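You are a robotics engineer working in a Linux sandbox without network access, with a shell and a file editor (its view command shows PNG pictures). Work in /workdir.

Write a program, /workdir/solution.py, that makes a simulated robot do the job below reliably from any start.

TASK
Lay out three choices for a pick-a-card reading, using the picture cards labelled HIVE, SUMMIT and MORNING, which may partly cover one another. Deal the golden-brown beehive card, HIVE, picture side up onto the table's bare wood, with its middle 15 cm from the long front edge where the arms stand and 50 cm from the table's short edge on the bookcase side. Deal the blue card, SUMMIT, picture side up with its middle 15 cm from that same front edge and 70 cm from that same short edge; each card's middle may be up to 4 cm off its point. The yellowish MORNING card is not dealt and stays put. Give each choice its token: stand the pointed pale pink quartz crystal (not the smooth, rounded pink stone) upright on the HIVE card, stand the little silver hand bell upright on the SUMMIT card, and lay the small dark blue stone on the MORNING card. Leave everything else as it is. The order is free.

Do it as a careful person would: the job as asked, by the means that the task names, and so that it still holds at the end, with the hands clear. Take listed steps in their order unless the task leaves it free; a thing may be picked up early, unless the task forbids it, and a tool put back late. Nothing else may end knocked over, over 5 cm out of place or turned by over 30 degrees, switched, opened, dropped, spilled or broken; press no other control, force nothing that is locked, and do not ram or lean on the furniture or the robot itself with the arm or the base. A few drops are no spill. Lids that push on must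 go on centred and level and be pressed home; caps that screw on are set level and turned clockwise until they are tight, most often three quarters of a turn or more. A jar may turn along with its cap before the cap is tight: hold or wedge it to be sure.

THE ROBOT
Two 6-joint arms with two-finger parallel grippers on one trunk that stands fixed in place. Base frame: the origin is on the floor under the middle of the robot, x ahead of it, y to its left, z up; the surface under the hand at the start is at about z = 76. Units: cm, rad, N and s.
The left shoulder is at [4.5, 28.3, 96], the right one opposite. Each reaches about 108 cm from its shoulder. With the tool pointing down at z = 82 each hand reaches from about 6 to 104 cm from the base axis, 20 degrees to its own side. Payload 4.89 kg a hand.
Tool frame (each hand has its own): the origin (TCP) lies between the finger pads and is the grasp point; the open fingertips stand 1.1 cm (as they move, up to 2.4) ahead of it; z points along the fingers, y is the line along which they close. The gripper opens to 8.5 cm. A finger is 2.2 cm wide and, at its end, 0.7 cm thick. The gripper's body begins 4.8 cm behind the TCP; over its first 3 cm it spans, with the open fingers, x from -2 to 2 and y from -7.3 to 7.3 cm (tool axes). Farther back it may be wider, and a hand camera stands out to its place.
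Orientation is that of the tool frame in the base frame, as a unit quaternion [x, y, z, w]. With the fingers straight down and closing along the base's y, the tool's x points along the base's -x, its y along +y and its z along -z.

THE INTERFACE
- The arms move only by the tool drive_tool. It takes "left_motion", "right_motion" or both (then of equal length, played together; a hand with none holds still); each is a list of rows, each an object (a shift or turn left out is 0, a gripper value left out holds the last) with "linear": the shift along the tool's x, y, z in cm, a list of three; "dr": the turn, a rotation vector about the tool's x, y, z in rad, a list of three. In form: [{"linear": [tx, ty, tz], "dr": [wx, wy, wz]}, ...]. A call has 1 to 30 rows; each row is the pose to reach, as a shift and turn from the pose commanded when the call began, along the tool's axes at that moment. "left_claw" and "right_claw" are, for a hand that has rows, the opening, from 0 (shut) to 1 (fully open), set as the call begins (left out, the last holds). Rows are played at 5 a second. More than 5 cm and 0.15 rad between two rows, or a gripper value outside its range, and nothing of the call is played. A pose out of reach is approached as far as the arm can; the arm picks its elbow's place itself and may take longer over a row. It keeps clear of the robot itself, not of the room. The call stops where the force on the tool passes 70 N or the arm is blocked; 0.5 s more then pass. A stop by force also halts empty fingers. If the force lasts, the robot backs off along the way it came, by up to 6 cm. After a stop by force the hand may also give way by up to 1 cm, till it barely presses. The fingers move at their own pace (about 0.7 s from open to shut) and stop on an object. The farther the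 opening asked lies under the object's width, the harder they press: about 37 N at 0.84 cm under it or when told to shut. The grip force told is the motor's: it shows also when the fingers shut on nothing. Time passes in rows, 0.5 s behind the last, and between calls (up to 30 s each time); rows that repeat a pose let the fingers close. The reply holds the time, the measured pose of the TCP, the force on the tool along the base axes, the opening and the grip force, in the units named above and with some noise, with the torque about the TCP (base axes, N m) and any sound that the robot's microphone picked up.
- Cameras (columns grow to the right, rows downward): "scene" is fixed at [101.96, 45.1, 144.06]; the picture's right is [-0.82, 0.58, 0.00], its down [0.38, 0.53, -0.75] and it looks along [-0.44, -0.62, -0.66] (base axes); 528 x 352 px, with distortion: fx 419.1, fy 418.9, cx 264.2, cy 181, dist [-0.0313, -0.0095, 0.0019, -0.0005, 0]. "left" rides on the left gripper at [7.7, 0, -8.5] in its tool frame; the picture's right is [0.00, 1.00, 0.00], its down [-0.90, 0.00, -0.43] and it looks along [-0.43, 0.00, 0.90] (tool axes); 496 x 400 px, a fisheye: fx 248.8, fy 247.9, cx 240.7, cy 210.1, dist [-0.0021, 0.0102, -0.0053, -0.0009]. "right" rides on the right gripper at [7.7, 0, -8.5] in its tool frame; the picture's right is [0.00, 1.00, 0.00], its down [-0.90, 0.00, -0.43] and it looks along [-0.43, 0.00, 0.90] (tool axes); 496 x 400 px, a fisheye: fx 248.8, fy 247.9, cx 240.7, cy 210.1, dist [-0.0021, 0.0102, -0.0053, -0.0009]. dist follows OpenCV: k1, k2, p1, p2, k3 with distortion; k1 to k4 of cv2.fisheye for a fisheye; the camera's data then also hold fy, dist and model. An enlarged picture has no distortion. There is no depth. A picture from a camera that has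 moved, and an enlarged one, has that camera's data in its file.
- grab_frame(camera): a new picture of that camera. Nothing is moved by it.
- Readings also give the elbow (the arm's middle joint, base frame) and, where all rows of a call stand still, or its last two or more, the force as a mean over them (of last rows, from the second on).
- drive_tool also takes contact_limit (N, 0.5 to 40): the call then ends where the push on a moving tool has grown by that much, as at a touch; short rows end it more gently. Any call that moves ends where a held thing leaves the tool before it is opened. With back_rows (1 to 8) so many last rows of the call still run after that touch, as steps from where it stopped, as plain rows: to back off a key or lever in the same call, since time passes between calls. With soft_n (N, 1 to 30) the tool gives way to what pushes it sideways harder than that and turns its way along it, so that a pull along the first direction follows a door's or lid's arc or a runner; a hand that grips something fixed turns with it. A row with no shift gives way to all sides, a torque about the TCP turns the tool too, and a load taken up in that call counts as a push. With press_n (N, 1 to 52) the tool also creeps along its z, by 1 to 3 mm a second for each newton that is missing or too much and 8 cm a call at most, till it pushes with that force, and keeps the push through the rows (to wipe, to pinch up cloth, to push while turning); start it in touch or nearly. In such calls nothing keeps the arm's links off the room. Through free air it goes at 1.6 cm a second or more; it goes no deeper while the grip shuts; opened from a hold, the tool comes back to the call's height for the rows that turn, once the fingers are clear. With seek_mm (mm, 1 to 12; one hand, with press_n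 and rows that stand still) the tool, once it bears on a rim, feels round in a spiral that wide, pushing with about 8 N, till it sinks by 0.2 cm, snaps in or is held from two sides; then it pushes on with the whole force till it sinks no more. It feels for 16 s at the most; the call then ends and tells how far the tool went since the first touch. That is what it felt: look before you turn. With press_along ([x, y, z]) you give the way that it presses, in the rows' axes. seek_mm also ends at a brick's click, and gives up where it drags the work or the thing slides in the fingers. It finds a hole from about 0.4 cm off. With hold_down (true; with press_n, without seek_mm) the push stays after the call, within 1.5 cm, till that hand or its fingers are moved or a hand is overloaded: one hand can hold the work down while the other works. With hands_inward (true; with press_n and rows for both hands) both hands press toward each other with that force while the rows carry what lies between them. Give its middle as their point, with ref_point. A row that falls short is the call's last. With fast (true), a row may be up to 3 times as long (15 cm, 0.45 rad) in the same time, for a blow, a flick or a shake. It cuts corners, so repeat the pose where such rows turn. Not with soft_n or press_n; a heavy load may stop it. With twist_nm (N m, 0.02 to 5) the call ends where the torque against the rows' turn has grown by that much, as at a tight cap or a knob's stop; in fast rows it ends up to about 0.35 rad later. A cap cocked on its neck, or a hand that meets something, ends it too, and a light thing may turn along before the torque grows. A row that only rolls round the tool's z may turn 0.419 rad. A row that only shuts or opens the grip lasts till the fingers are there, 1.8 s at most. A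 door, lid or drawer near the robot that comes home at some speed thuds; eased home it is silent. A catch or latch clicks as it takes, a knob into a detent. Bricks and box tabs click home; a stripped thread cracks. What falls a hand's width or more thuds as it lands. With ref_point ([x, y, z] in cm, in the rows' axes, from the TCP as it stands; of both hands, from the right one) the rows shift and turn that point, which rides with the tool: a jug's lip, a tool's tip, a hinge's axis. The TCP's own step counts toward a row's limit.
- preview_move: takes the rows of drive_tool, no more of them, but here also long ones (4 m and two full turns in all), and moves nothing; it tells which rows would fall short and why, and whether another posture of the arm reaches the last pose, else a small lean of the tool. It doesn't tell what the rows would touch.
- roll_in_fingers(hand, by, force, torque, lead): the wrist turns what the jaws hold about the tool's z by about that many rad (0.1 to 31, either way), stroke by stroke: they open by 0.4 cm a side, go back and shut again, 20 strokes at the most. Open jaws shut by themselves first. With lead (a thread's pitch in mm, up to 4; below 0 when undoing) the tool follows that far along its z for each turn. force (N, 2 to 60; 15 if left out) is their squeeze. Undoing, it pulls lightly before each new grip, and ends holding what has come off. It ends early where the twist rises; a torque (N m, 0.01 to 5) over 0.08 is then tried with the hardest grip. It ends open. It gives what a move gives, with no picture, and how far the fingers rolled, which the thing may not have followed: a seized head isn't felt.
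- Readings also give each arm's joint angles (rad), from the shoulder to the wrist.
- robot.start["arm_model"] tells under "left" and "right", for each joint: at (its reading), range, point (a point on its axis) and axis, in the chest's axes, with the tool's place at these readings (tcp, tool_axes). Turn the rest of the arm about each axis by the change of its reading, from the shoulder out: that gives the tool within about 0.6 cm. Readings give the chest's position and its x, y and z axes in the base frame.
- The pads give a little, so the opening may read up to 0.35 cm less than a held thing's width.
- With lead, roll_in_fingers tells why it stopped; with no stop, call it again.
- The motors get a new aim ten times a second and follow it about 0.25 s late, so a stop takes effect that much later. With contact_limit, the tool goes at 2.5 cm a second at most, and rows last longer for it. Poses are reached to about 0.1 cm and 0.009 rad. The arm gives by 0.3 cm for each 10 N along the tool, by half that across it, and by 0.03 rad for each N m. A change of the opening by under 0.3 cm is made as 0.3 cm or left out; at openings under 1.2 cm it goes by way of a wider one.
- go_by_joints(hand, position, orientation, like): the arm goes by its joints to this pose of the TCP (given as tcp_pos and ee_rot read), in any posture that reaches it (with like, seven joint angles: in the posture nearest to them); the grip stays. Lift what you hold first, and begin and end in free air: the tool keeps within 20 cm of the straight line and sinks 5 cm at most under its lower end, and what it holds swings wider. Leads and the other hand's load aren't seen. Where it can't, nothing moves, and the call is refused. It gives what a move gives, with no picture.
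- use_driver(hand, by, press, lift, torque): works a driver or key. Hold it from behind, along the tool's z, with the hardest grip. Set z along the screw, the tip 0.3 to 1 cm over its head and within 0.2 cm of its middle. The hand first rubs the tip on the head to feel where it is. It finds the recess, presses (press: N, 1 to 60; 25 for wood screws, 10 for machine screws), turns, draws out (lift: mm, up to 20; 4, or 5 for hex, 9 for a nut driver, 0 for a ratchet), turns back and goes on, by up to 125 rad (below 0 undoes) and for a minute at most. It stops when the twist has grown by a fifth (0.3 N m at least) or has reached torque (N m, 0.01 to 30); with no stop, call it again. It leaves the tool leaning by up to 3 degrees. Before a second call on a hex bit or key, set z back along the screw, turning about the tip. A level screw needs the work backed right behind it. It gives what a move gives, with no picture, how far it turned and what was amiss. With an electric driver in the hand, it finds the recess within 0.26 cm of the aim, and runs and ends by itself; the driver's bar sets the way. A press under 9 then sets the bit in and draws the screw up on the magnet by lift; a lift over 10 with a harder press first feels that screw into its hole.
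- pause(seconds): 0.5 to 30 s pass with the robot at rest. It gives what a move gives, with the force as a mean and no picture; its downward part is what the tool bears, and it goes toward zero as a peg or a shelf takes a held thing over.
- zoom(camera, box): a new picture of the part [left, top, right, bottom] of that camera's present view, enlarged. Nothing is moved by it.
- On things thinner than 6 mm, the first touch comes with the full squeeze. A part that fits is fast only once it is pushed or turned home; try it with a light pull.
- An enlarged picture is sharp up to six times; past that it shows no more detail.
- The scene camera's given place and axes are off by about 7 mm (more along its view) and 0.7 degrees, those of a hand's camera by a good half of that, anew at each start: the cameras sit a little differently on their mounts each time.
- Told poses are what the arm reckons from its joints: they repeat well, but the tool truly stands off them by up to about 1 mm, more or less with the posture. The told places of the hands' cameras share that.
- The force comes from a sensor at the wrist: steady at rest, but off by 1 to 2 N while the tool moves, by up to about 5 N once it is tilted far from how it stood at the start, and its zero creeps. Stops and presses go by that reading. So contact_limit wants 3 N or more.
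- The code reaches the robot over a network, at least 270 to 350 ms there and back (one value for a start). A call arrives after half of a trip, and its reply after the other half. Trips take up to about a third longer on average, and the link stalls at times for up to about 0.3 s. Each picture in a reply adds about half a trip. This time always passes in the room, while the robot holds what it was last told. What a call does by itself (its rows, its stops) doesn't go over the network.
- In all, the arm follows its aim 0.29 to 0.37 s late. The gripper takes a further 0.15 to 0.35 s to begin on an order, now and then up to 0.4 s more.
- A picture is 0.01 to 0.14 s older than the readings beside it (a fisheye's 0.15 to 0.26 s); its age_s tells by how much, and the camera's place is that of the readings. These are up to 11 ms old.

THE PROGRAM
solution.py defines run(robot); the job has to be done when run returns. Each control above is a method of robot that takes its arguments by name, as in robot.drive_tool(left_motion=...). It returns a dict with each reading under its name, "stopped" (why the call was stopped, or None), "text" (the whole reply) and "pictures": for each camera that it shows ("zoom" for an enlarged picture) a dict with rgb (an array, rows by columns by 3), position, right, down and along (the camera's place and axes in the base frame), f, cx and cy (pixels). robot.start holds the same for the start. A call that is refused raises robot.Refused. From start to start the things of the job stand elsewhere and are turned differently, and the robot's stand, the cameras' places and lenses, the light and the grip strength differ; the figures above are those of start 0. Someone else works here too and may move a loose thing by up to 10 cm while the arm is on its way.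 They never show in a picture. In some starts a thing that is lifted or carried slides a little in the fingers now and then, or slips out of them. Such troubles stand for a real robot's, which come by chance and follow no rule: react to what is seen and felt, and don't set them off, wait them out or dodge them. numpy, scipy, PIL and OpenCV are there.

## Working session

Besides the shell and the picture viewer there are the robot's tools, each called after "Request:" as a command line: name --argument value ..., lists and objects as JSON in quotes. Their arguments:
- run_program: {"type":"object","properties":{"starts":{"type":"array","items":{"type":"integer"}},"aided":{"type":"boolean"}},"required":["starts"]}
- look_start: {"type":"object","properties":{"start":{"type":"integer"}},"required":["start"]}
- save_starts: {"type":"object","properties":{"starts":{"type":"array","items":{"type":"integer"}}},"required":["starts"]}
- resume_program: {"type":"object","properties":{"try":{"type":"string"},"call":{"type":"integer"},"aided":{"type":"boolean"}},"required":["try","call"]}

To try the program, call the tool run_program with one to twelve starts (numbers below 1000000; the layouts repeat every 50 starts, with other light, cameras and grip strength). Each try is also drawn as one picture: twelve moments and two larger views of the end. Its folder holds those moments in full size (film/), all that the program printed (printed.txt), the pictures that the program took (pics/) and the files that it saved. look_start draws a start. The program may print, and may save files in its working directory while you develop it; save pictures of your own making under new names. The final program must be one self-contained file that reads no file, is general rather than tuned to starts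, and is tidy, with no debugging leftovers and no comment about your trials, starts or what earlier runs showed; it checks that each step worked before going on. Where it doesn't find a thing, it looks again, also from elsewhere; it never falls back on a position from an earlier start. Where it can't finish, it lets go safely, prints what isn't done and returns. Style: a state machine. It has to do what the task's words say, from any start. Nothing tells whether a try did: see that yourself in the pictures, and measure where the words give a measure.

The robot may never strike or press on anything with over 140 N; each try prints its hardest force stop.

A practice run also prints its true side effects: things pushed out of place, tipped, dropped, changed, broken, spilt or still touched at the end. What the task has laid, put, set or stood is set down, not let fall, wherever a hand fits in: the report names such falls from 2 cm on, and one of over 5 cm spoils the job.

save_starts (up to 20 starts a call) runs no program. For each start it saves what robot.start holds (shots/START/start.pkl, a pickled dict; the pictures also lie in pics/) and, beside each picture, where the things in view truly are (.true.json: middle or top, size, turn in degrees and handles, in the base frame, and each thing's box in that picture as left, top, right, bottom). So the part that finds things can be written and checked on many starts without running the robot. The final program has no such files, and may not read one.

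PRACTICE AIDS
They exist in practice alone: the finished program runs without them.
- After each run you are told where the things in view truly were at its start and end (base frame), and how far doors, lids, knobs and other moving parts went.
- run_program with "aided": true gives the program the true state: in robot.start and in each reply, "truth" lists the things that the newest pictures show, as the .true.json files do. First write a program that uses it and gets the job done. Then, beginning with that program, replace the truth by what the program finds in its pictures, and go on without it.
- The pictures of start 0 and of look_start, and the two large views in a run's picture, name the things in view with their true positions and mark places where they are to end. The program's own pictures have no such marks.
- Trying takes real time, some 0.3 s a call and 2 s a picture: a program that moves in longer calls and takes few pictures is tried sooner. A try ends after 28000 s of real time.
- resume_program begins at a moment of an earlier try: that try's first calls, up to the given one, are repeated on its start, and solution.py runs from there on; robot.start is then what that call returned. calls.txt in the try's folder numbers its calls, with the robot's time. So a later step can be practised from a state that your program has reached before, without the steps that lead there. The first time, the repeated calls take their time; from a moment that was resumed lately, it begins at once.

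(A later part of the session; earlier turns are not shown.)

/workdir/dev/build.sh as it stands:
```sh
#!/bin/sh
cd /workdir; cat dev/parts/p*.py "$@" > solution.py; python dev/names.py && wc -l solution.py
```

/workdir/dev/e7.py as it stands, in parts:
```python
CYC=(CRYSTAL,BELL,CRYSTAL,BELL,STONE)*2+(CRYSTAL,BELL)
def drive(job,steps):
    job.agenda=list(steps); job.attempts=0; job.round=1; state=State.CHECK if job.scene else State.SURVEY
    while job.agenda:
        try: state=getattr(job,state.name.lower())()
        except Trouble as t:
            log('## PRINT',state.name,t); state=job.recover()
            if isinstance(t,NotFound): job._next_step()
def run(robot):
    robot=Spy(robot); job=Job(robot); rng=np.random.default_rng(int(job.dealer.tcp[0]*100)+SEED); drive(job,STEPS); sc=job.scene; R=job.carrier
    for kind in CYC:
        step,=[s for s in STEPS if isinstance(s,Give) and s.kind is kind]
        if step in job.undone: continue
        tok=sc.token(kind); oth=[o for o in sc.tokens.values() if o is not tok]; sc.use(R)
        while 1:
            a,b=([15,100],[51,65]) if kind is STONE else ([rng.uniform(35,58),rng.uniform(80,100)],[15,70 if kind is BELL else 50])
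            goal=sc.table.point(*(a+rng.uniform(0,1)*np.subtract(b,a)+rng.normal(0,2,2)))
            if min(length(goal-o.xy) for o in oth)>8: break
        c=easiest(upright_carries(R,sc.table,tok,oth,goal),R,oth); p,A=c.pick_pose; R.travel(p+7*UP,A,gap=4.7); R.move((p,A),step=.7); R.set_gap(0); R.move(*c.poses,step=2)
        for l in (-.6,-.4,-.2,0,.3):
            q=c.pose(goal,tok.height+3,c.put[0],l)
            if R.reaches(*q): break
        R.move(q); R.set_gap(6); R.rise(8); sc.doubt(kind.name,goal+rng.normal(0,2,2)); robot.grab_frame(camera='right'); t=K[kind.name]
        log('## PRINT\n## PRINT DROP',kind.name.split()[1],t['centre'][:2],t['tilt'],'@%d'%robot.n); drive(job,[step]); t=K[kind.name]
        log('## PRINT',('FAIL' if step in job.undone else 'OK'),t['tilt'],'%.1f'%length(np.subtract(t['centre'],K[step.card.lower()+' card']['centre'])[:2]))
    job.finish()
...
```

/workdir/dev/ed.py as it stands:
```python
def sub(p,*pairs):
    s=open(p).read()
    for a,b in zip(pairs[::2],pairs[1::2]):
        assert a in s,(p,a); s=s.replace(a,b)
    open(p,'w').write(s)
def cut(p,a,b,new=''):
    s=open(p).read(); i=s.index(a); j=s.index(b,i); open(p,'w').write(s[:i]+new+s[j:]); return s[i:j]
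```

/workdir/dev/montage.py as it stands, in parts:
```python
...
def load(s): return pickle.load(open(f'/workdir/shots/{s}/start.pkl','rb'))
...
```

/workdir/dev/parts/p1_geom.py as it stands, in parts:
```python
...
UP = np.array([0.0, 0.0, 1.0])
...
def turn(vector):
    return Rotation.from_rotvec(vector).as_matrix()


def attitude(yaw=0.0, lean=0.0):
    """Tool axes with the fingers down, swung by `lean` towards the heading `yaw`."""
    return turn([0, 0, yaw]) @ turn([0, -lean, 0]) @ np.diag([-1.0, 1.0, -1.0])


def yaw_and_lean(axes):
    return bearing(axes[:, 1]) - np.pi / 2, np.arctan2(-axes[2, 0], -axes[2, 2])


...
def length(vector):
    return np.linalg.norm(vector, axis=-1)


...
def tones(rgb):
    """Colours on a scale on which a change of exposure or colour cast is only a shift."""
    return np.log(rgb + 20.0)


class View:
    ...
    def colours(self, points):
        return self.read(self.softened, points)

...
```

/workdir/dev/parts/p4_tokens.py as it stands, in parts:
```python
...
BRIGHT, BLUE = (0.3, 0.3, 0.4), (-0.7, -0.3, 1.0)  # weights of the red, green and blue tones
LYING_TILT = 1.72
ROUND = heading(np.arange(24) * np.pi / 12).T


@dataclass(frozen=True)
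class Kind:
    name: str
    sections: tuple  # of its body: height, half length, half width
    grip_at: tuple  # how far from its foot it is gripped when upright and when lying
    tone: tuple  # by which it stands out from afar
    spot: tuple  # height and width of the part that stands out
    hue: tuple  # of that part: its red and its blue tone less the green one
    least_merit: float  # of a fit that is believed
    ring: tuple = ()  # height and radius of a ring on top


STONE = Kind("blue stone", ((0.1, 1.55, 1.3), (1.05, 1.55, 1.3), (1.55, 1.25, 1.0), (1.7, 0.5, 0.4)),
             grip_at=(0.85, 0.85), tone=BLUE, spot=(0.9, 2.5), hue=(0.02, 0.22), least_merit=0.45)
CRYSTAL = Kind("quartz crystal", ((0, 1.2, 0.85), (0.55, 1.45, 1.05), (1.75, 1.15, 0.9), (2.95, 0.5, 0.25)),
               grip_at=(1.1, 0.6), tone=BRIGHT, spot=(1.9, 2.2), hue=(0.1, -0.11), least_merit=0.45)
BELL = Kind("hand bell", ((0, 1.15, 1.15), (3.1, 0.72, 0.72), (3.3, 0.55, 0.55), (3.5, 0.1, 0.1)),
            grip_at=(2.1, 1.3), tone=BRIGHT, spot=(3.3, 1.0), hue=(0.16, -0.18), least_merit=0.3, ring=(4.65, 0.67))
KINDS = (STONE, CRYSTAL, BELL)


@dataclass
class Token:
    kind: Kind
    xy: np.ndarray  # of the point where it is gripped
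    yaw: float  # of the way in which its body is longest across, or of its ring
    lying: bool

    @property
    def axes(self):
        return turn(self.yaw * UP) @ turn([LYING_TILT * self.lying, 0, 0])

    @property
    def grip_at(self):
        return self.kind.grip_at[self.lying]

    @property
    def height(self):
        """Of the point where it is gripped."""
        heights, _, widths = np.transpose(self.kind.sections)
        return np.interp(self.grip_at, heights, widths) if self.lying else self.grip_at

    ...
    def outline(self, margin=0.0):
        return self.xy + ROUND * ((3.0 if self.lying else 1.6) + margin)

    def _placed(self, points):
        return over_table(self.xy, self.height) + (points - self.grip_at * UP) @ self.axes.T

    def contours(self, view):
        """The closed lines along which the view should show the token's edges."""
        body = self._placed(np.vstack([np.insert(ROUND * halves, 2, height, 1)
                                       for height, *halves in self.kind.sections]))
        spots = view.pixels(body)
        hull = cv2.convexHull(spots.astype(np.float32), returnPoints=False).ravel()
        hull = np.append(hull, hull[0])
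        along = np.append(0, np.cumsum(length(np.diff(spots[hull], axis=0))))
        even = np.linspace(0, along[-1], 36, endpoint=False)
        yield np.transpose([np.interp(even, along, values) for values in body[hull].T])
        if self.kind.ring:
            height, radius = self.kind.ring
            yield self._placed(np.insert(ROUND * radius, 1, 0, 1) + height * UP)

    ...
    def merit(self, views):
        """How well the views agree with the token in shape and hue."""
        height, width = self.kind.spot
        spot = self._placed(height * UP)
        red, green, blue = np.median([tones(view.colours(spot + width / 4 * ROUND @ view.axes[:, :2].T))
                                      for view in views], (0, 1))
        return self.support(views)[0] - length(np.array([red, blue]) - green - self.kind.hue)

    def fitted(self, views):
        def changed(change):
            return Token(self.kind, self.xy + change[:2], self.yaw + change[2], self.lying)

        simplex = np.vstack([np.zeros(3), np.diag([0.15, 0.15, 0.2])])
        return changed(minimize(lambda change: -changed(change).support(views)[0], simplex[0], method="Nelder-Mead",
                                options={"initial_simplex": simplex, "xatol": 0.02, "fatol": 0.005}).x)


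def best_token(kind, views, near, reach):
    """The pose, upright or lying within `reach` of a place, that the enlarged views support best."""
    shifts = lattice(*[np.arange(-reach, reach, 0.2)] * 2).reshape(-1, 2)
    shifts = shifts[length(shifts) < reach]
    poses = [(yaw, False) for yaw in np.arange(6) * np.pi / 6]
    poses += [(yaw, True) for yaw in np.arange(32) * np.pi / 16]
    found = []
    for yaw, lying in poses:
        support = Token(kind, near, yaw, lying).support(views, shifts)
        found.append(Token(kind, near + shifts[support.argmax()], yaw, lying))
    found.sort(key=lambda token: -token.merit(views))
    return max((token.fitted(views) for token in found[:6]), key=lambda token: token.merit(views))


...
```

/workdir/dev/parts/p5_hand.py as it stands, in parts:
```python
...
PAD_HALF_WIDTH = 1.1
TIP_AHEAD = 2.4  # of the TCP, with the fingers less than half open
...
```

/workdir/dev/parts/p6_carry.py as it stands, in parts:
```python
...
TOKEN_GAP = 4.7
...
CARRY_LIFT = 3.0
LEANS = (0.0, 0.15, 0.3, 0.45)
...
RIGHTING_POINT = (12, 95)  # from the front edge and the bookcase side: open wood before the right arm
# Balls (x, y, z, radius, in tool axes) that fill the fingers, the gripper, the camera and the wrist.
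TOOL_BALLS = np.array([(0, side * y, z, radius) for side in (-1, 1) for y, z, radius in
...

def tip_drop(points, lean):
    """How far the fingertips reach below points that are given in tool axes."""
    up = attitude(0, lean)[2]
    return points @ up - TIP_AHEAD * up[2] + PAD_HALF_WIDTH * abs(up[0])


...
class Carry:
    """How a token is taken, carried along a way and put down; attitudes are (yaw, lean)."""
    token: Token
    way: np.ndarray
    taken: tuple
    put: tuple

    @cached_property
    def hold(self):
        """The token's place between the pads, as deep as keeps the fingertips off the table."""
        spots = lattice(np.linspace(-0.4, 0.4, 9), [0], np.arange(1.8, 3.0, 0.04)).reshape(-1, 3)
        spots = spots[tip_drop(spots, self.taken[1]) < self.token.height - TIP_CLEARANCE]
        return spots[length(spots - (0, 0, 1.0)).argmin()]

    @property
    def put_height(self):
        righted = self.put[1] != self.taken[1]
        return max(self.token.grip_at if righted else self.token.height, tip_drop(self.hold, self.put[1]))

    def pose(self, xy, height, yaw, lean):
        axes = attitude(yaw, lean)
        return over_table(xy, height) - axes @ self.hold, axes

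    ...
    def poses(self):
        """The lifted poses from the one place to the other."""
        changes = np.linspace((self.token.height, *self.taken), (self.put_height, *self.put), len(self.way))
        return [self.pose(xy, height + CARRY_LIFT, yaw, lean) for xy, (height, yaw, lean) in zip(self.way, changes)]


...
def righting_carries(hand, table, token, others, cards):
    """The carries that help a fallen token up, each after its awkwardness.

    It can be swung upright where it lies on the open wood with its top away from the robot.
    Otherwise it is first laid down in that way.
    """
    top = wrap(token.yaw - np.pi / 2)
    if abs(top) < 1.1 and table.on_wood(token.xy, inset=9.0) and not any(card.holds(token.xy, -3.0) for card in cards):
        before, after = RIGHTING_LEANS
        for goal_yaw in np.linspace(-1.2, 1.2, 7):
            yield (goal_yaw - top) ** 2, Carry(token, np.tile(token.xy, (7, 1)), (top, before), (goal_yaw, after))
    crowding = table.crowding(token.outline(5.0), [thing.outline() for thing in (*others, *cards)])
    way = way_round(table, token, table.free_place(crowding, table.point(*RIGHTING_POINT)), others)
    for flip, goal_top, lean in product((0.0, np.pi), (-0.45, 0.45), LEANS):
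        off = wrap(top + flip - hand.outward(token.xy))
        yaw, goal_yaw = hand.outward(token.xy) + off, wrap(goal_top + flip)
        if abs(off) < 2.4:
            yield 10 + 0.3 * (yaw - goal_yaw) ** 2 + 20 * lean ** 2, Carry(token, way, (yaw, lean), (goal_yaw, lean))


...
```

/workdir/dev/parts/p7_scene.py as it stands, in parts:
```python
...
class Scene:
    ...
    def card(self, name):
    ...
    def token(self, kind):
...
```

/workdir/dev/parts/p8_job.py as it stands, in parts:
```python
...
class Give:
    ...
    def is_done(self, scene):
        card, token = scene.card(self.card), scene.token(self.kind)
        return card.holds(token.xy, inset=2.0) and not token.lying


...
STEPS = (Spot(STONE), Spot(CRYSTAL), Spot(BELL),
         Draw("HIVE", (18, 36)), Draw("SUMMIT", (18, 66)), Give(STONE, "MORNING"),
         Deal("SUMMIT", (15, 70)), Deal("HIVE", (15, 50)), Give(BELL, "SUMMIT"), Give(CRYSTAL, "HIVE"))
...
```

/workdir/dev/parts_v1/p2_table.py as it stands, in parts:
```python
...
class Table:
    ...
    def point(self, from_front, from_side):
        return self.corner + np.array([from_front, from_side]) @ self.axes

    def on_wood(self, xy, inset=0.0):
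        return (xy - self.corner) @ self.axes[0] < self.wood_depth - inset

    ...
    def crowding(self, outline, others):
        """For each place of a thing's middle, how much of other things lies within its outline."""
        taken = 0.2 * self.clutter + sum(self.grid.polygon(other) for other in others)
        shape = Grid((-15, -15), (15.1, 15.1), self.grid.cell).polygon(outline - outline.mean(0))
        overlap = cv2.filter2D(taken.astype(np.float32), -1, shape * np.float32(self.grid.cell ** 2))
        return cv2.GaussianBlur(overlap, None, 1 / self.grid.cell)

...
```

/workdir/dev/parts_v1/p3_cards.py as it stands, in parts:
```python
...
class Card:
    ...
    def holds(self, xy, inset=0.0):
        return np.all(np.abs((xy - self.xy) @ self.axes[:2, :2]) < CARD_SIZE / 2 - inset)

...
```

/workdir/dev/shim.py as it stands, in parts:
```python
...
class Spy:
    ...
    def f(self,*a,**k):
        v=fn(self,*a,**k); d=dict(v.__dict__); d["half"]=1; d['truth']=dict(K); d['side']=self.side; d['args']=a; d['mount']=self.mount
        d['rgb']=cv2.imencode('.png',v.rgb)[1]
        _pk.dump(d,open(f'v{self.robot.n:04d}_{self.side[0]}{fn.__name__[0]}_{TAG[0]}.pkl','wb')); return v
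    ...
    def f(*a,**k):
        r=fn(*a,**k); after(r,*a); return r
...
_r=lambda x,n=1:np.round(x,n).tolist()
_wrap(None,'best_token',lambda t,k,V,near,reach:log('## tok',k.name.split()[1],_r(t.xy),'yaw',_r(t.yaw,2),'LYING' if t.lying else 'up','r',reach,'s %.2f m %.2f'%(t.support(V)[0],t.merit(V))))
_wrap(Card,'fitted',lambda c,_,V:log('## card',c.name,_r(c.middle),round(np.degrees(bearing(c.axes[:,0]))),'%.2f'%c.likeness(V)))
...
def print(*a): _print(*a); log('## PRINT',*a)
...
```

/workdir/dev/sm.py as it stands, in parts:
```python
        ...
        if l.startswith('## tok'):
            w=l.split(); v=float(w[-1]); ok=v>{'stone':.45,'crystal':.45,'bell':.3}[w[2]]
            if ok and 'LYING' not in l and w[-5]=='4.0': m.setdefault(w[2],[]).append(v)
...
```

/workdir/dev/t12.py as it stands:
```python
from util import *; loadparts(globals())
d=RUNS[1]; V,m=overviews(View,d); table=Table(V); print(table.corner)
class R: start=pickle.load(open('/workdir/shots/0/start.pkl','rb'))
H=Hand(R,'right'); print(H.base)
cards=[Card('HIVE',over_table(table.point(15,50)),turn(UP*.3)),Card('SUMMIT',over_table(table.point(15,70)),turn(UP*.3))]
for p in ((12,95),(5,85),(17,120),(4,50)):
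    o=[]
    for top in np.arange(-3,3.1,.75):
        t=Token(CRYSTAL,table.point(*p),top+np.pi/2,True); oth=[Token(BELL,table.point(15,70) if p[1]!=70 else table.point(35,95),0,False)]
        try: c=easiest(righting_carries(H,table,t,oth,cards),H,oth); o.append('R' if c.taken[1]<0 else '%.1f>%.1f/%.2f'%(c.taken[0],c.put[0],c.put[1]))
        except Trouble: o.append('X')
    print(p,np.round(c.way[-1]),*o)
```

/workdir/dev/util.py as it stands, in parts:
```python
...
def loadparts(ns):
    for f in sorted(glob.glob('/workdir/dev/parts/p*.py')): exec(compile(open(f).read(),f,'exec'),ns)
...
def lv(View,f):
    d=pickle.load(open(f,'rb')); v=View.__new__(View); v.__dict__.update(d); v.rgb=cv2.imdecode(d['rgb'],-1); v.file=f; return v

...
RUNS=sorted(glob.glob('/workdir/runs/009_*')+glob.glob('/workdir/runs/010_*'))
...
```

```bash
cd /workdir/dev && python - <<'EOF'
from ed import *
T='parts/p4_tokens.py'
sub(T,'LYING_TILT = 1.72\n','UPRIGHT = (0.0, 0.0)\n',
'''    grip_at: tuple''','''    falls: tuple  # the ways in which it can lie: the tilt of its axis and its turn about that axis
    grip_at: tuple''',
'''             grip_at=(0.85, 0.85), tone''','''             falls=((1.71, 0.0),), grip_at=(0.85, 0.85),
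             tone''',
'''               grip_at=(1.1, 0.6), tone''','''               falls=((1.75, 0.0), (1.94, np.pi / 2)), grip_at=(1.1, 0.6),
               tone''',
'''            grip_at=(2.1, 1.3), tone''','''            falls=((1.71, 0.0),), grip_at=(2.1, 1.3),
            tone''',
'((0.1, 1.55, 1.3),','((0, 0.5, 0.4), (0.1, 1.55, 1.3),',
'''    lying: bool

    @property
    def axes(self):
        return turn(self.yaw * UP) @ turn([LYING_TILT * self.lying, 0, 0])
''','''    fall: tuple = UPRIGHT

    @property
    def lying(self):
        return self.fall != UPRIGHT

    @cached_property
    def axes(self):
        return Rotation.from_euler("ZXZ", (self.yaw, *self.fall)).as_matrix()
''',
'''    @property
    def height(self):
        """Of the point where it is gripped."""
        heights, _, widths = np.transpose(self.kind.sections)
        return np.interp(self.grip_at, heights, widths) if self.lying else self.grip_at
''','''    @cached_property
    def height(self):
        """Of the point where it is gripped."""
        return np.max((self.grip_at * UP - self.kind.body) @ self.axes[2])
''',
'''    ring: tuple = ()  # height and radius of a ring on top
''','''    ring: tuple = ()  # height and radius of a ring on top

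    @cached_property
    def body(self):
        return np.vstack([np.insert(ROUND * halves, 2, height, 1) for height, *halves in self.sections])
''',
'''self._placed(np.vstack([np.insert(ROUND * halves, 2, height, 1)
                                       for height, *halves in self.kind.sections]))''','self._placed(self.kind.body)',
'self.yaw + change[2], self.lying)','self.yaw + change[2], self.fall)',
'''    poses = [(yaw, False) for yaw in np.arange(6) * np.pi / 6]
    poses += [(yaw, True) for yaw in np.arange(32) * np.pi / 16]
    found = []
    for yaw, lying in poses:
        support = Token(kind, near, yaw, lying).support(views, shifts)
        found.append(Token(kind, near + shifts[support.argmax()], yaw, lying))
''','''    found = []
    for pose in (*product(np.arange(6) * np.pi / 6, [UPRIGHT]), *product(np.arange(32) * np.pi / 16, kind.falls)):
        support = Token(kind, near, *pose).support(views, shifts)
        found.append(Token(kind, near + shifts[support.argmax()], *pose))
''')
EOF
cat > t13.py <<'EOF'
from util import *; loadparts(globals())
from multiprocessing import Pool
import re
def sets():
    S=[]
    for d in RUNS+sorted(glob.glob('/workdir/runs/01[356789]_*')):
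        fs=sorted(glob.glob(d+'/v*re_[scb]*.pkl')); i=0
        while i+2<len(fs):
            n=[int(os.path.basename(f)[1:5]) for f in fs[i:i+3]]
            if n[2]-n[0]<=6 and len({f.split('_')[-1] for f in fs[i:i+3]})==1:
                a,b=[pickle.load(open(f,'rb')) for f in (fs[i],fs[i+2])]
                if np.allclose(a['args'][0],b['args'][0]) and a['args'][1]==b['args'][1]:
                    if b['args'][1]<8: S.append((fs[i:i+3],b['args'][0][:2],{k.name:b['truth'].get(k.name) for k in KINDS}))
                    i+=3; continue
            i+=1
    return S
if __name__=='__main__':
    S=sets(); pickle.dump(S,open('out/sets.pkl','wb')); print(len(S))
    for k in KINDS:
        d=np.array([length(x-t[k.name]['centre'][:2]) if t[k.name] else 99 for f,x,t in S]); print(k.name,(d<3).sum(),(d>8).sum())
EOF
python t13.py; grep -h leads ../runs/017*/log.txt | sed 's/\.0//g; s/, /,/g' | cut -c1-200
```

```text
297
blue stone 42 251
quartz crystal 81 199
hand bell 92 183
## leads quartz crystal [[103,-32],[104,-53],[91,-32],[98,-63],[92,-51],[104,-63],[95,-3],[97,-44],[92,-40],[56,-9],[83,8],[86,-21],[84,-10],[93,3]]
## leads hand bell [[98,-58],[86,-20],[103,-32],[95,-3],[90,-50],[103,-63],[96,-43],[102,-54]]
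## leads blue stone [[56,-9],[91,2],[83,-2],[102,-58]]
## leads quartz crystal [[87,-26],[99,-54],[63,-69],[94,-63],[86,-34],[99,-63],[87,-50],[90,-3],[87,-45],[87,-41],[92,-46],[86,19],[106,-22],[89,-16]]
## leads hand bell [[88,-16],[94,-59],[93,-54],[104,-20],[87,-26],[64,-68],[106,-43],[86,-43]]
## leads blue stone [[42,-23],[86,2],[90,3],[97,-55]]
```

```bash
cd /workdir/dev && nproc && cat > t14.py <<'EOF'
# fit tokens on all sets; cache; report margins
from util import *; loadparts(globals())
from multiprocessing import Pool
S=pickle.load(open('out/sets.pkl','rb')); WANT=[k for k in KINDS if k.name.split()[1][0] in sys.argv[1]]
def prof(t,U,H=(0.3,0.8,1.3,1.9,2.4,3.3),w=.4):
    return np.array([np.median([tones(v.colours(t._placed(h*UP)+w*ROUND@v.axes[:,:2].T)) for v in U],(0,1)) for h in H])
def one(i):
    fs,x,T=S[i]; U=None; R=[]
    dist={k:length(x-T[k.name]['centre'][:2]) if T[k.name] else 99 for k in KINDS}
    for k in WANT:
        pos=dist[k]<3
        if not(pos or dist[k]>8 and (min(dist.values())>3 or i%6==0)): continue
        U=U or [lv(View,f) for f in fs]; t=best_token(k,U,x,4.0)
        R.append(dict(i=i,kind=k.name,pos=pos,xy=t.xy,yaw=t.yaw,fall=t.fall,s=t.support(U)[0],m=t.merit(U),prof=prof(t,U),true=T[k.name]))
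    return R
if __name__=='__main__':
    R=sum(Pool(2).map(one,range(len(S)),4),[]); pickle.dump(R,open('out/fits_%s.pkl'%sys.argv[1],'wb'))
    tag=lambda r:'%d%s@%d'%(100*r['m'],'uL'[r['fall']!=UPRIGHT],r['i'])
    for k in WANT:
        P=sorted([r for r in R if r['kind']==k.name and r['pos']],key=lambda r:r['m']); N=sorted([r for r in R if r['kind']==k.name and not r['pos']],key=lambda r:-r['m'])
        print(k.name,len(P),'pos',*map(tag,P[:9]),'| wrong pose',*[tag(r)+'/%d'%r['true']['tilt'] for r in P if (r['true']['tilt']>45)!=(r['fall']!=UPRIGHT)]); print('  ',len(N),'neg',*[tag(r)+str(np.round(r['xy']).astype(int).tolist()).replace(' ','') for r in N[:7]])
EOF
time python t14.py scb
```

```text
2
blue stone 42 pos 62L@189 69u@256 71u@254 71L@84 72L@71 73u@188 73u@61 73L@83 74L@90 | wrong pose 69u@256/165 71u@254/169 73u@188/169 78u@257/171 81u@255/171
   108 neg 42L@258[103,-32] 32L@179[85,-16] 32L@6[75,-19] 31u@82[62,-2] 30u@95[62,-2] 29u@264[96,-3] 27u@63[45,0]
quartz crystal 81 pos 41L@234 50L@49 52L@191 53L@232 55L@78 56L@233 56L@231 57L@230 58L@50 | wrong pose
   96 neg 56L@30[62,-20] 47L@240[87,14] 45L@0[45,-35] 45L@266[90,-40] 44L@162[57,-22] 43L@238[86,-31] 43L@284[85,-40]
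hand bell 92 pos 36L@244 39u@288 40L@110 40u@101 41u@166 43u@269 44u@13 44u@218 45L@175 | wrong pose
   86 neg 28L@198[70,4] 27L@179[85,-16] 27L@134[63,-7] 26L@105[70,-2] 26L@282[90,-3] 26L@284[85,-40] 25L@286[86,19]
real	5m16.623s
user	10m21.034s
sys	0m1.653s
```

```bash
cd /workdir/dev && cat > t15.py <<'EOF'
from util import *
np.set_printoptions(linewidth=200)
R=pickle.load(open('out/fits_scb.pkl','rb')); I=lambda x:' '.join('%d'%v for v in np.round(100*np.ravel(x)))
hue=lambda p:p[...,[0,2]]-p[...,[1]]
C=[r for r in R if 'crys' in r['kind']]
for nm,sel in (('up',lambda r:r['fall'][0]==0),('flat',lambda r:r['fall'][0]==1.75),('narrow',lambda r:r['fall'][0]>1.8)):
    P=np.array([r['prof'] for r in C if r['pos'] and sel(r)])[:,:5]; print(nm,len(P))
    for lab,f in (('r',hue(P)[...,0]),('b',hue(P)[...,1]),('g',P[...,1]-4)): print('  ',lab,'min',I(f.min(0)),'| med',I(np.median(f,0)),'| max',I(f.max(0)))
for r in sorted([r for r in C if not r['pos']],key=lambda r:-r['m'])[:9]+sorted([r for r in C if r['pos']],key=lambda r:r['m'])[:5]:
    p=r['prof'][:5]; print(r['i'],'NP'[int(r['pos'])],I([r['s'],r['m']]),'r',I(hue(p)[:,0]),'b',I(hue(p)[:,1]),'g',I(p[:,1]-4))
EOF
python t15.py
```

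```text
up 44
   r min 1 0 0 0 0 | med 14 13 13 13 12 | max 20 19 19 18 18
   b min -21 -20 -17 -15 -13 | med -16 -13 -10 -8 -7 | max -4 -1 0 1 1
   g min 64 70 78 84 98 | med 121 128 129 131 128 | max 160 161 161 161 161
flat 33
   r min 15 -2 -3 -2 -2 | med 23 18 16 14 14 | max 29 24 21 20 19
   b min -53 -48 -43 -29 -19 | med -44 -43 -32 -19 -14 | max -33 -14 -1 1 1
   g min 34 68 104 112 109 | med 96 117 124 126 123 | max 138 157 157 158 157
narrow 4
   r min 21 19 18 16 16 | med 22 19 19 17 17 | max 26 22 21 21 18
   b min -49 -48 -42 -36 -26 | med -47 -39 -29 -20 -16 | max -47 -37 -27 -19 -14
   g min 67 88 97 100 97 | med 94 100 101 101 99 | max 100 103 103 105 107
30 N 82 57 r 9 6 7 8 8 b 19 16 14 14 15 g 66 81 86 88 83
240 N 71 48 r 2 1 1 1 1 b -35 -34 -33 -33 -33 g 124 126 127 128 128
0 N 63 45 r 4 4 4 8 14 b 20 20 19 20 -13 g 76 79 80 62 54
266 N 49 45 r 10 10 10 10 8 b -6 -8 -6 -6 -8 g -29 -43 -42 -33 -18
162 N 78 45 r 1 1 1 1 2 b 22 21 22 21 22 g 72 80 78 77 76
238 N 49 44 r 77 69 65 9 8 b -1 -3 -4 -4 -4 g 65 76 87 142 144
284 N 49 43 r 14 15 16 15 15 b -9 -10 -10 -10 -10 g -27 -42 -38 -29 -20
130 N 51 43 r 22 11 5 5 8 b -34 -21 -16 -17 -17 g 106 136 155 156 152
183 N 50 43 r 15 9 4 1 3 b -27 -18 -12 -13 -15 g 105 135 147 150 148
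234 P 68 42 r 26 22 21 21 17 b -49 -48 -42 -36 -26 g 67 88 97 100 107
49 P 62 50 r 22 21 18 15 14 b -49 -46 -36 -21 -17 g 111 117 123 122 121
191 P 73 53 r 23 21 17 14 14 b -44 -45 -38 -29 -15 g 57 68 104 112 110
232 P 66 54 r 22 19 19 17 18 b -47 -39 -27 -20 -14 g 100 103 103 105 99
78 P 68 56 r 22 18 17 16 14 b -49 -44 -30 -19 -14 g 108 122 126 127 124
```

```bash
cd /workdir/dev && cat > t15.py <<'EOF'
from util import *
R=pickle.load(open('out/fits_scb.pkl','rb')); I=lambda x:' '.join('%d'%v for v in np.round(100*np.ravel(x)))
hue=lambda p:p[...,[0,2]]-p[...,[1]]; L=np.linalg.norm
def rep(nm,C,f):
    print(nm,'pos',I(sorted(f(r) for r in C if r['pos'])[:7]),'neg',I(sorted((f(r) for r in C if not r['pos']),reverse=True)[:7]))
C=[r for r in R if 'crys' in r['kind'] and r['fall'][0]>0]
rep('sum',C,lambda r:r['s']-L(hue(r['prof'][4])-(.13,-.13))-L(hue(r['prof'][0])-(.22,-.44)))
rep('dif',C,lambda r:r['s']-L(hue(r['prof'][4])-(.12,-.11))-L(hue(r['prof'][0]-r['prof'][4])-(.09,-.31)))
rep('norm',C,lambda r:r['s']-L(hue(r['prof'][[4,0]])-((.13,-.13),(.22,-.44))))
C=[r for r in R if 'bell' in r['kind']]
for ly in (0,1):
    P=np.array([r['prof'] for r in C if r['pos'] and (r['fall'][0]>0)==ly]); print(ly,len(P))
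    for lab,f in (('r',hue(P)[...,0]),('b',hue(P)[...,1]),('g',P[...,1]-4)): print('  ',lab,'min',I(f.min(0)),'| med',I(np.median(f,0)),'| max',I(f.max(0)))
    D=[r for r in C if (r['fall'][0]>0)==ly]; rep('s',D,lambda r:r['s']); rep('m',D,lambda r:r['m'])
EOF
python t15.py
```

```text
sum pos 47 54 57 58 58 59 59 neg 36 36 34 28 25 24 21
dif pos 43 53 54 54 55 55 57 neg 28 27 24 21 21 20 20
norm pos 52 56 60 61 61 61 62 neg 42 42 39 39 34 30 29
0 48
   r min 12 13 13 13 17 7 | med 37 37 37 36 28 16 | max 43 42 41 40 32 22
   b min -54 -52 -51 -50 -40 -27 | med -46 -47 -46 -45 -30 -23 | max -14 -14 -15 -17 -21 -18
   g min -30 -26 -23 20 44 73 | med 32 35 39 48 75 98 | max 63 65 66 70 117 149
s pos 47 47 49 51 52 53 54 neg 36 25 24 21 19
m pos 40 41 42 43 45 45 45 neg 20 19 16 15 13
1 44
   r min 8 2 -1 0 1 7 | med 21 16 14 14 14 20 | max 31 24 19 20 21 26
   b min -43 -29 -28 -27 -27 -31 | med -31 -24 -23 -23 -23 -26 | max -10 -11 -8 -9 -11 -18
   g min 43 68 84 81 83 61 | med 85 101 114 114 112 86 | max 140 158 160 160 155 139
s pos 44 47 47 52 55 56 56 neg 44 42 40 38 38 37 37
m pos 36 40 45 45 46 48 50 neg 29 28 27 26 26 26 25
```

```bash
cd /workdir/dev && python - <<'EOF'
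from ed import *
T='parts/p4_tokens.py'
cut(T,'@dataclass(frozen=True)\nclass Kind','    @cached_property\n    def body','''@dataclass(frozen=True)
class Stance:
    """A way in which a token can rest on the table."""
    grip_at: float  # how far from its foot it is gripped
    hues: tuple  # of parts of it: how far from its foot, its red and its blue tone less the green one
    tilt: float = 0.0  # of its axis
    roll: float = 0.0  # about its axis


@dataclass(frozen=True)
class Kind:
    name: str
    sections: tuple  # of its body: height, half length, half width
    stances: tuple
    tone: tuple  # by which it stands out from afar
    spot: tuple  # height and width of the part that stands out
    least_merit: float  # of a fit that is believed
    must_stand: bool = True
    ring: tuple = ()  # height and radius of a ring on top

''')
cut(T,'STONE = Kind','KINDS =','''STONE = Kind("blue stone", ((0, 0.5, 0.4), (0.1, 1.55, 1.3), (1.05, 1.55, 1.3), (1.55, 1.25, 1.0), (1.7, 0.5, 0.4)),
             (Stance(0.85, ((0.9, 0.02, 0.22),)),
              Stance(0.85, ((0.9, 0.02, 0.22),), tilt=1.71)),
             tone=BLUE, spot=(0.9, 2.5), least_merit=0.5, must_stand=False)
CRYSTAL = Kind("quartz crystal", ((0, 1.2, 0.85), (0.55, 1.45, 1.05), (1.75, 1.15, 0.9), (2.95, 0.5, 0.25)),
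               (Stance(1.1, ((1.9, 0.1, -0.1),)),
                Stance(0.6, ((2.4, 0.13, -0.13), (0.3, 0.22, -0.44)), tilt=1.75),
                Stance(0.6, ((2.4, 0.13, -0.13), (0.3, 0.22, -0.44)), tilt=1.94, roll=np.pi / 2)),
               tone=BRIGHT, spot=(1.9, 2.2), least_merit=0.43)
BELL = Kind("hand bell", ((0, 1.15, 1.15), (3.1, 0.72, 0.72), (3.3, 0.55, 0.55), (3.5, 0.1, 0.1)),
            (Stance(2.1, ((3.3, 0.16, -0.22),)),
             Stance(1.3, ((3.3, 0.18, -0.25),), tilt=1.71)),
            tone=BRIGHT, spot=(3.3, 1.0), least_merit=0.32, ring=(4.65, 0.67))
''')
sub(T,'UPRIGHT = (0.0, 0.0)\n','','''    fall: tuple = UPRIGHT

    @property
    def lying(self):
        return self.fall != UPRIGHT
''','''    stance: Stance

    @property
    def fallen(self):
        return self.kind.must_stand and self.stance.tilt > 0
''','(self.yaw, *self.fall)','(self.yaw, self.stance.tilt, self.stance.roll)',
'''    @property
    def grip_at(self):
        return self.kind.grip_at[self.lying]

''','','self.grip_at','self.stance.grip_at','3.0 if self.lying','3.0 if self.fallen','change[2], self.fall)','change[2], self.stance)',
'''    for pose in (*product(np.arange(6) * np.pi / 6, [UPRIGHT]), *product(np.arange(32) * np.pi / 16, kind.falls)):
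        support = Token(kind, near, *pose).support(views, shifts)
        found.append(Token(kind, near + shifts[support.argmax()], *pose))
''','''    for stance in kind.stances:
        for yaw in np.arange(32) * np.pi / 16 if stance.tilt else np.arange(6) * np.pi / 6:
            support = Token(kind, near, yaw, stance).support(views, shifts)
            found.append(Token(kind, near + shifts[support.argmax()], yaw, stance))
''')
cut(T,'        height, width = self.kind.spot\n        spot =','    def fitted','''        merit = self.support(views)[0]
        for height, *hue in self.stance.hues:
            rims = [self._placed(height * UP) + 0.4 * ROUND @ view.axes[:, :2].T for view in views]
            red, green, blue = np.median([tones(view.colours(rim)) for view, rim in zip(views, rims)], (0, 1))
            merit -= length(np.array([red, blue]) - green - hue)
        return merit

''')
sub('parts/p6_carry.py','self.token.grip_at','self.token.stance.grip_at',
'''    crowding = table.crowding(token.outline(5.0), [thing.outline() for thing in (*others, *cards)])
''','''    crowding = table.crowding(token.outline(5.0), [thing.outline() for thing in (*others, *cards)])
    crowding[~table.on_wood(table.grid.xy, RIGHTING_INSET + 2.0)] = np.inf
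''','''    if abs(top) < 1.1 and table.on_wood(token.xy, inset=9.0) and not any(card.holds(token.xy, -3.0) for card in cards):
''','''    in_the_open = table.on_wood(token.xy, RIGHTING_INSET) and not any(card.holds(token.xy, -3.0) for card in cards)
    if in_the_open and abs(top) < 1.1:
''','# Balls (x','RIGHTING_INSET = 9.0  # from the cloth, so that the lowered wrist stays short of what stands on it\n# Balls (x')
sub('parts/p8_job.py','token.lying','token.fallen')
sub('shim.py',"'LYING' if t.lying else 'up'","'LYING'+'N'*(t.stance.roll>0) if t.stance.tilt else 'up'")
sub('t14.py','fall=t.fall','fall=(t.stance.tilt,t.stance.roll)','from multiprocessing import Pool','from multiprocessing import Pool\nUPRIGHT=(0,0)')
sub('t12.py',',True)',',CRYSTAL.stances[1])',',False)',',BELL.stances[0])')
sub('sm.py',"{'stone':.45,'crystal':.45,'bell':.3}","{'stone':.5,'crystal':.43,'bell':.32}")
EOF
time python t14.py cb
```

```text
quartz crystal 81 pos 47L@234 54L@49 57L@230 58L@232 59L@222 59L@233 59u@193 59L@125 59L@249 | wrong pose
   96 neg 38u@266[90,-40] 37u@282[89,-3] 36L@63[47,2] 35L@138[48,2] 35L@130[78,-16] 34u@120[82,10] 33u@264[94,-3]
hand bell 92 pos 36L@111 38L@110 41L@244 42u@288 43u@218 43u@13 44u@101 44u@166 45u@269 | wrong pose
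   86 neg 25L@179[85,-16] 25L@259[105,-53] 24L@78[47,25] 24L@282[90,-3] 24L@274[105,-57] 24L@276[100,-53] 23L@294[86,4]
real	4m38.850s
user	9m7.255s
sys	0m1.793s
```

```bash
cd /workdir/dev && python - <<'EOF'
from ed import *
sub('parts/p4_tokens.py','least_merit=0.32','least_merit=0.3')
cut('parts/p1_geom.py','def attitude(','def yaw_and_lean','''def attitude(yaw=0.0, lean=0.0, bank=0.0):
    """Tool axes with the fingers down, swung by `lean` towards the heading `yaw` and by `bank` across it."""
    return Rotation.from_euler("ZYX", (yaw, -lean, bank)).as_matrix() @ np.diag([-1.0, 1.0, -1.0])


''')
C='parts/p6_carry.py'
cut(C,'def tip_drop','@dataclass','''def tip_drop(points, angles):
    """How far, in an attitude, the fingertips reach below points that are given in tool axes."""
    up = attitude(*angles)[2]
    return points @ up + np.abs(up) @ (PAD_HALF_WIDTH, TOKEN_GAP / 2, TIP_AHEAD)


''')
sub(C,'attitudes are (yaw, lean)."""','attitudes are given by their angles."""','tip_drop(spots, self.taken[1])','tip_drop(spots, self.taken)','tip_drop(self.hold, self.put[1])','tip_drop(self.hold, self.put)',
'''    def pose(self, xy, height, yaw, lean):
        axes = attitude(yaw, lean)''','''    def pose(self, xy, height, *angles):
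        axes = attitude(*angles)''','self.pose(xy, height + CARRY_LIFT, yaw, lean) for xy, (height, yaw, lean) in','self.pose(xy, height + CARRY_LIFT, *angles) for xy, (height, *angles) in',
'for flip, goal_top, lean in product((0.0, np.pi), (-0.45, 0.45), LEANS):','for flip, goal_top, lean, bank in product((0.0, np.pi), (-0.45, 0.45), LEANS, np.linspace(-0.4, 0.4, 17)):',
'''            yield 10 + 0.3 * (yaw - goal_yaw) ** 2 + 20 * lean ** 2, Carry(token, way, (yaw, lean), (goal_yaw, lean))
''','''            yield (8 + 0.3 * (yaw - goal_yaw) ** 2 + 20 * lean ** 2 + 60 * bank ** 2,
                   Carry(token, way, (yaw, lean, bank), (goal_yaw, lean, bank)))
''')
sub('t12.py',"((12,95),(5,85),(17,120),(4,50))","((12,95),(68,100),(73,100),(76,95))","'%.1f>%.1f/%.2f'%(c.taken[0],c.put[0],c.put[1])","'%.1f/%.2f/%.2f/%.2f'%(*c.taken,c.hold[2])")
sub('e7.py',"CYC=(CRYSTAL,BELL,CRYSTAL,BELL,STONE)*2+(CRYSTAL,BELL)","CYC=(CRYSTAL,BELL)*3",
"""            goal=sc.table.point(*(a+rng.uniform(0,1)*np.subtract(b,a)+rng.normal(0,2,2)))
""","""            goal=HOME[0]+rng.normal(0,.7,2)+(-1,0)*np.array(n); n+=1
""","        while 1:","        n=0\n        while 1:","drive(job,STEPS);","drive(job,STEPS[:3]); HOME=[job.scene.tokens[CRYSTAL].xy]; drive(job,STEPS);",
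"for l in (-.6,-.4,-.2,0,.3):\n            q=c.pose(goal,tok.height+3,c.put[0],l)","for l in range(200):\n            q=c.pose(goal,tok.height+3,c.put[0],c.put[1]+rng.uniform(-.1,.2),rng.choice([-.45,.45]))")
EOF
python t12.py; ./build.sh dev/shim.py dev/e7.py; python - <<'EOF'
import json,glob,numpy as np
o=[]
for s in range(30):
    T={}
    for f in glob.glob(f'/workdir/shots/{s}/pics/*.true.json'):
        d=json.load(open(f)); d=d if isinstance(d,list) else d.get('things',d.get('truth'))
        for t in d: T[t['name']]=t
    o.append('%d:'%s+'/'.join('%.0f'%np.linalg.norm(np.subtract(T[n]['centre'][:2],(6,-42))) for n in ('quartz crystal','hand bell') if n in T))
print(*o)
EOF
```

```text
[30.25 69.75]
[  5.98 -41.97  96.  ]
(12, 95) [ 42. -25.] 0.1/0.00/0.00/1.80 0.9/0.00/0.00/1.80 -1.5/0.00/0.00/1.80 R R R 1.5/0.00/0.00/1.80 2.3/0.00/0.00/1.80 -0.1/0.00/0.00/1.80
(68, 100) [ 42. -25.] 0.1/0.15/0.00/1.80 0.9/0.15/0.00/1.80 -1.5/0.00/0.10/1.80 -0.8/0.15/0.05/1.84 -0.0/0.15/0.00/1.80 0.7/0.15/0.00/1.80 1.5/0.15/-0.10/1.92 -0.9/0.15/0.05/1.84 -0.1/0.15/0.00/1.80
(73, 100) [ 42. -25.] 0.1/0.45/0.00/1.88 0.9/0.30/-0.15/2.12 -1.5/0.00/0.30/2.28 -0.8/0.30/0.15/2.12 -0.0/0.30/0.10/2.04 0.7/0.30/-0.15/2.12 1.5/0.30/-0.25/2.32 -0.9/0.30/0.20/2.20 -0.1/0.30/0.10/2.04
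(76, 95) [ 42. -25.] X 0.9/0.45/-0.25/2.40 X -0.8/0.30/0.40/2.68 X 0.8/0.45/-0.20/2.28 1.5/0.30/-0.40/2.68 -0.9/0.45/0.30/2.52 -0.1/0.45/0.20/2.28
1351 solution.py
0:71/89 1:81/73 2:97/71 3:91/72 4:72/65 5:67/81 6:86/69 7:83/86 8:85/72 9:73/81 10:74/82 11:88/83 12:86/78 13:98/83 14:92/89 15:83/86 16:72/97 17:81/80 18:75/72 19:84/76 20:89/76 21:75/76 22:84/88 23:77/72 24:68/67 25:89/81 26:87/80 27:77/86 28:85/71 29:70/75
```

```bash
cd /workdir/dev && sed -i 's/np.arange(1.8, 3.0, 0.04)/np.arange(1.8, 3.2, 0.04)/' parts/p6_carry.py && ./build.sh dev/shim.py dev/e7.py
cat > sm.sh <<'EOF'
python /workdir/dev/sm.py $1 | sed 's/stopped in row \([0-9]*\) (right hand): the held thing left the tool; the commanded pose is now the measured one/LEFT\1/g; s/CARRY_TOKEN //g; s/ from fingers//g; s/ 4\.0 / /g; s/crystal \[/[/g; s/bell \[/[/g; s/stone \[/[/g; s/LYING/L/g' | cut -c1-${2:-500}
EOF
chmod +x sm.sh
```

```text
1351 solution.py
```

Request:
run_program --starts '[52,13]' --aided true

```text
start 52: the program ran to its end; ended at 1334 s after 458 calls; force stops 0; side effects: quartz tipped; quartz crystal was let fall 4 cm into its place; picture: runs/018_start52/film.png
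truly, at the start (base frame, cm): hive card middle [89.6, 8.1, 76.8], its own corners [[81.4, 10.7, 77.1], [84.2, 1.5, 76.3], [97.8, 5.5, 76.4], [95.0, 14.8, 77.1]], 100% lying open; bare table edge top [53.5, 0.0, 76.0], turned -90.0 degrees; summit card middle [90.9, 7.3, 76.6], its own corners [[84.9, 13.5, 77.2], [87.3, -0.5, 76.1], [96.9, 1.2, 76.1], [94.4, 15.1, 77.1]], 100% lying open; quartz crystal middle [101.7, -27.2, 77.5], turned 71.0 degrees; hand bell middle [74.9, -23.8, 78.8], turned -83.0 degrees; blue stone middle [57.7, -44.4, 76.8], turned -174.0 degrees; morning card middle [92.0, 5.1, 76.1], its own corners [[84.1, 8.6, 76.0], [85.9, -1.0, 76.1], [99.8, 1.6, 76.0], [98.1, 11.1, 76.0]], 100% lying open; purple stone middle [77.5, 41.0, 77.0], turned 145.0 degrees; shelter card middle [76.4, 41.1, 76.2], its own corners [[69.0, 45.5, 76.1], [69.6, 35.8, 76.1], [83.8, 36.7, 76.1], [83.2, 46.4, 76.1]], 100% lying open; rain card middle [76.5, 40.9, 76.1], its own corners [[69.1, 45.3, 76.1], [69.7, 35.6, 76.1], [83.9, 36.6, 76.1], [83.2, 46.3, 76.1]], 100% lying open; bottle cap middle [95.1, 21.4, 83.5], turned -70.0 degrees; white tealight middle [92.5, 33.0, 76.7], turned -90.0 degrees; pink stone middle [78.0, 54.9, 77.0], turned -74.0 degrees; mint oil bottle middle [95.1, 21.4, 80.0], turned -70.0 degrees; renewal card middle [76.9, 54.9, 76.2], its own corners [[70.2, 60.3, 76.1], [69.5, 50.6, 76.1], [83.6, 49.5, 76.1], [84.4, 59.2, 76.1]], 100% lying open; jasper chip middle [91.7, 19.7, 76.3], turned -70.0 degrees
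truly, at the end (base frame, cm): hive card middle [55.1, 19.5, 76.1], its own corners [[46.7, 21.7, 76.0], [50.0, 12.6, 76.0], [63.4, 17.3, 76.0], [60.1, 26.5, 76.0]], 100% lying open; bare table edge top [53.5, 0.0, 76.0], turned -90.0 degrees; summit card middle [55.2, -0.3, 76.0], its own corners [[48.7, 5.3, 76.0], [52.4, -8.4, 76.0], [61.8, -5.9, 76.0], [58.0, 7.8, 76.0]], 100% lying open; quartz crystal middle [106.4, -29.2, 76.8], turned -167.0 degrees; hand bell middle [55.3, -0.1, 78.8], turned -106.0 degrees; blue stone middle [91.8, 5.1, 76.9], turned -159.0 degrees; morning card middle [92.0, 5.1, 76.0], its own corners [[84.1, 8.6, 76.0], [85.9, -1.0, 76.1], [99.8, 1.6, 76.0], [98.1, 11.1, 76.0]], 100% lying open; renewal card middle [76.9, 54.9, 76.2], its own corners [[70.2, 60.3, 76.1], [69.5, 50.6, 76.1], [83.6, 49.5, 76.1], [84.4, 59.2, 76.1]], 100% lying open; pink stone middle [78.0, 54.9, 77.0], turned -74.0 degrees; marbled listen card middle [77.5, -56.5, 76.1], its own corners [[69.9, -52.4, 76.0], [70.9, -62.1, 76.0], [85.1, -60.6, 76.0], [84.0, -51.0, 76.0]], 100% lying open
truly, parts that move: lighter trigger slides from 0 (shut) to 9 (open) mm: -0 at the start, -0 to -0 on the way, -0 at the end; card box lid turns from 0 (shut) to 105 (open) degrees: -0 at the start, -0 to -0 on the way, -0 at the end
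Not done: put the quartz crystal on the HIVE card.

start 13: the program ran to its end; ended at 1874 s after 658 calls; force stops 0; side effects: none; picture: runs/018_start13/film.png
truly, at the start (base frame, cm): hive card middle [89.6, 8.1, 76.8], its own corners [[81.4, 10.7, 77.1], [84.2, 1.5, 76.3], [97.8, 5.5, 76.4], [95.0, 14.8, 77.1]], 100% lying open; bare table edge top [53.5, 0.0, 76.0], turned -90.0 degrees; summit card middle [90.9, 7.3, 76.6], its own corners [[84.9, 13.5, 77.2], [87.3, -0.5, 76.1], [96.9, 1.2, 76.1], [94.4, 15.1, 77.1]], 100% lying open; quartz crystal middle [103.2, -32.4, 77.5], turned -14.0 degrees; hand bell middle [85.9, -19.9, 78.8], turned -90.0 degrees; blue stone middle [55.5, -9.0, 76.8], turned -92.0 degrees; morning card middle [92.0, 5.1, 76.1], its own corners [[84.1, 8.6, 76.0], [85.9, -1.0, 76.1], [99.8, 1.6, 76.0], [98.1, 11.1, 76.0]], 100% lying open; trust card middle [77.0, -42.6, 76.9], its own corners [[69.8, -37.9, 76.8], [70.0, -47.6, 76.8], [84.2, -47.3, 76.9], [84.0, -37.6, 76.9]], 100% lying open; moss card middle [77.0, -42.5, 76.8], its own corners [[69.8, -37.8, 76.8], [70.0, -47.5, 76.8], [84.2, -47.2, 76.8], [84.0, -37.5, 76.8]], 100% lying open; ember card middle [76.9, -42.5, 76.5], its own corners [[69.7, -37.8, 76.4], [69.9, -47.5, 76.4], [84.1, -47.2, 76.5], [83.9, -37.5, 76.4]], 100% lying open; marbled listen card middle [77.5, -56.5, 76.1], its own corners [[69.9, -52.4, 76.0], [70.9, -62.1, 76.0], [85.1, -60.6, 76.0], [84.0, -51.0, 76.0]], 100% lying open; lighter trigger middle [90.4, -38.5, 76.9], slid to -0.0 (shut 0.0, open 0.9); candle lighter middle [90.6, -41.3, 76.9], turned -90.0 degrees; marbled begin card middle [76.4, -4.1, 76.1], its own corners [[70.5, 2.1, 76.0], [68.4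, -7.4, 76.0], [82.3, -10.4, 76.0], [84.3, -0.9, 76.1]], 100% lying open; marbled breathe card middle [79.4, -2.7, 76.0], its own corners [[71.7, 1.1, 76.0], [73.1, -8.5, 76.0], [87.1, -6.5, 76.0], [85.7, 3.1, 76.0]], 100% lying open
truly, at the end (base frame, cm): hive card middle [55.2, 19.7, 76.0], its own corners [[46.8, 21.7, 76.0], [50.3, 12.6, 76.0], [63.6, 17.7, 76.0], [60.1, 26.8, 76.0]], 100% lying open; bare table edge top [53.5, 0.0, 76.0], turned -90.0 degrees; summit card middle [55.4, -0.2, 76.0], its own corners [[46.8, 0.4, 76.0], [57.9, -8.4, 76.0], [63.9, -0.8, 76.0], [52.8, 8.0, 76.0]], 100% lying open; quartz crystal middle [55.1, 18.8, 77.6], turned -128.0 degrees; hand bell middle [55.1, -0.2, 78.8], turned -105.0 degrees; blue stone middle [92.0, 5.2, 76.9], turned -140.0 degrees; morning card middle [92.0, 5.1, 76.0], its own corners [[84.1, 8.6, 76.0], [85.9, -1.0, 76.1], [99.8, 1.6, 76.0], [98.1, 11.1, 76.0]], 100% lying open; renewal card middle [76.9, 54.9, 76.2], its own corners [[70.2, 60.3, 76.1], [69.5, 50.6, 76.1], [83.6, 49.5, 76.1], [84.4, 59.2, 76.1]], 100% lying open; pink stone middle [78.0, 54.9, 77.0], turned -74.0 degrees; marbled listen card middle [77.5, -56.5, 76.1], its own corners [[69.9, -52.4, 76.0], [70.9, -62.1, 76.0], [85.1, -60.6, 76.0], [84.0, -51.0, 76.0]], 100% lying open
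truly, parts that move: lighter trigger slides from 0 (shut) to 9 (open) mm: -0 at the start, -0 to -0 on the way, -0 at the end; card box lid turns from 0 (shut) to 105 (open) degrees: -0 at the start, -0 to -0 on the way, -0 at the end
Not done: put the quartz crystal on the HIVE card.
```

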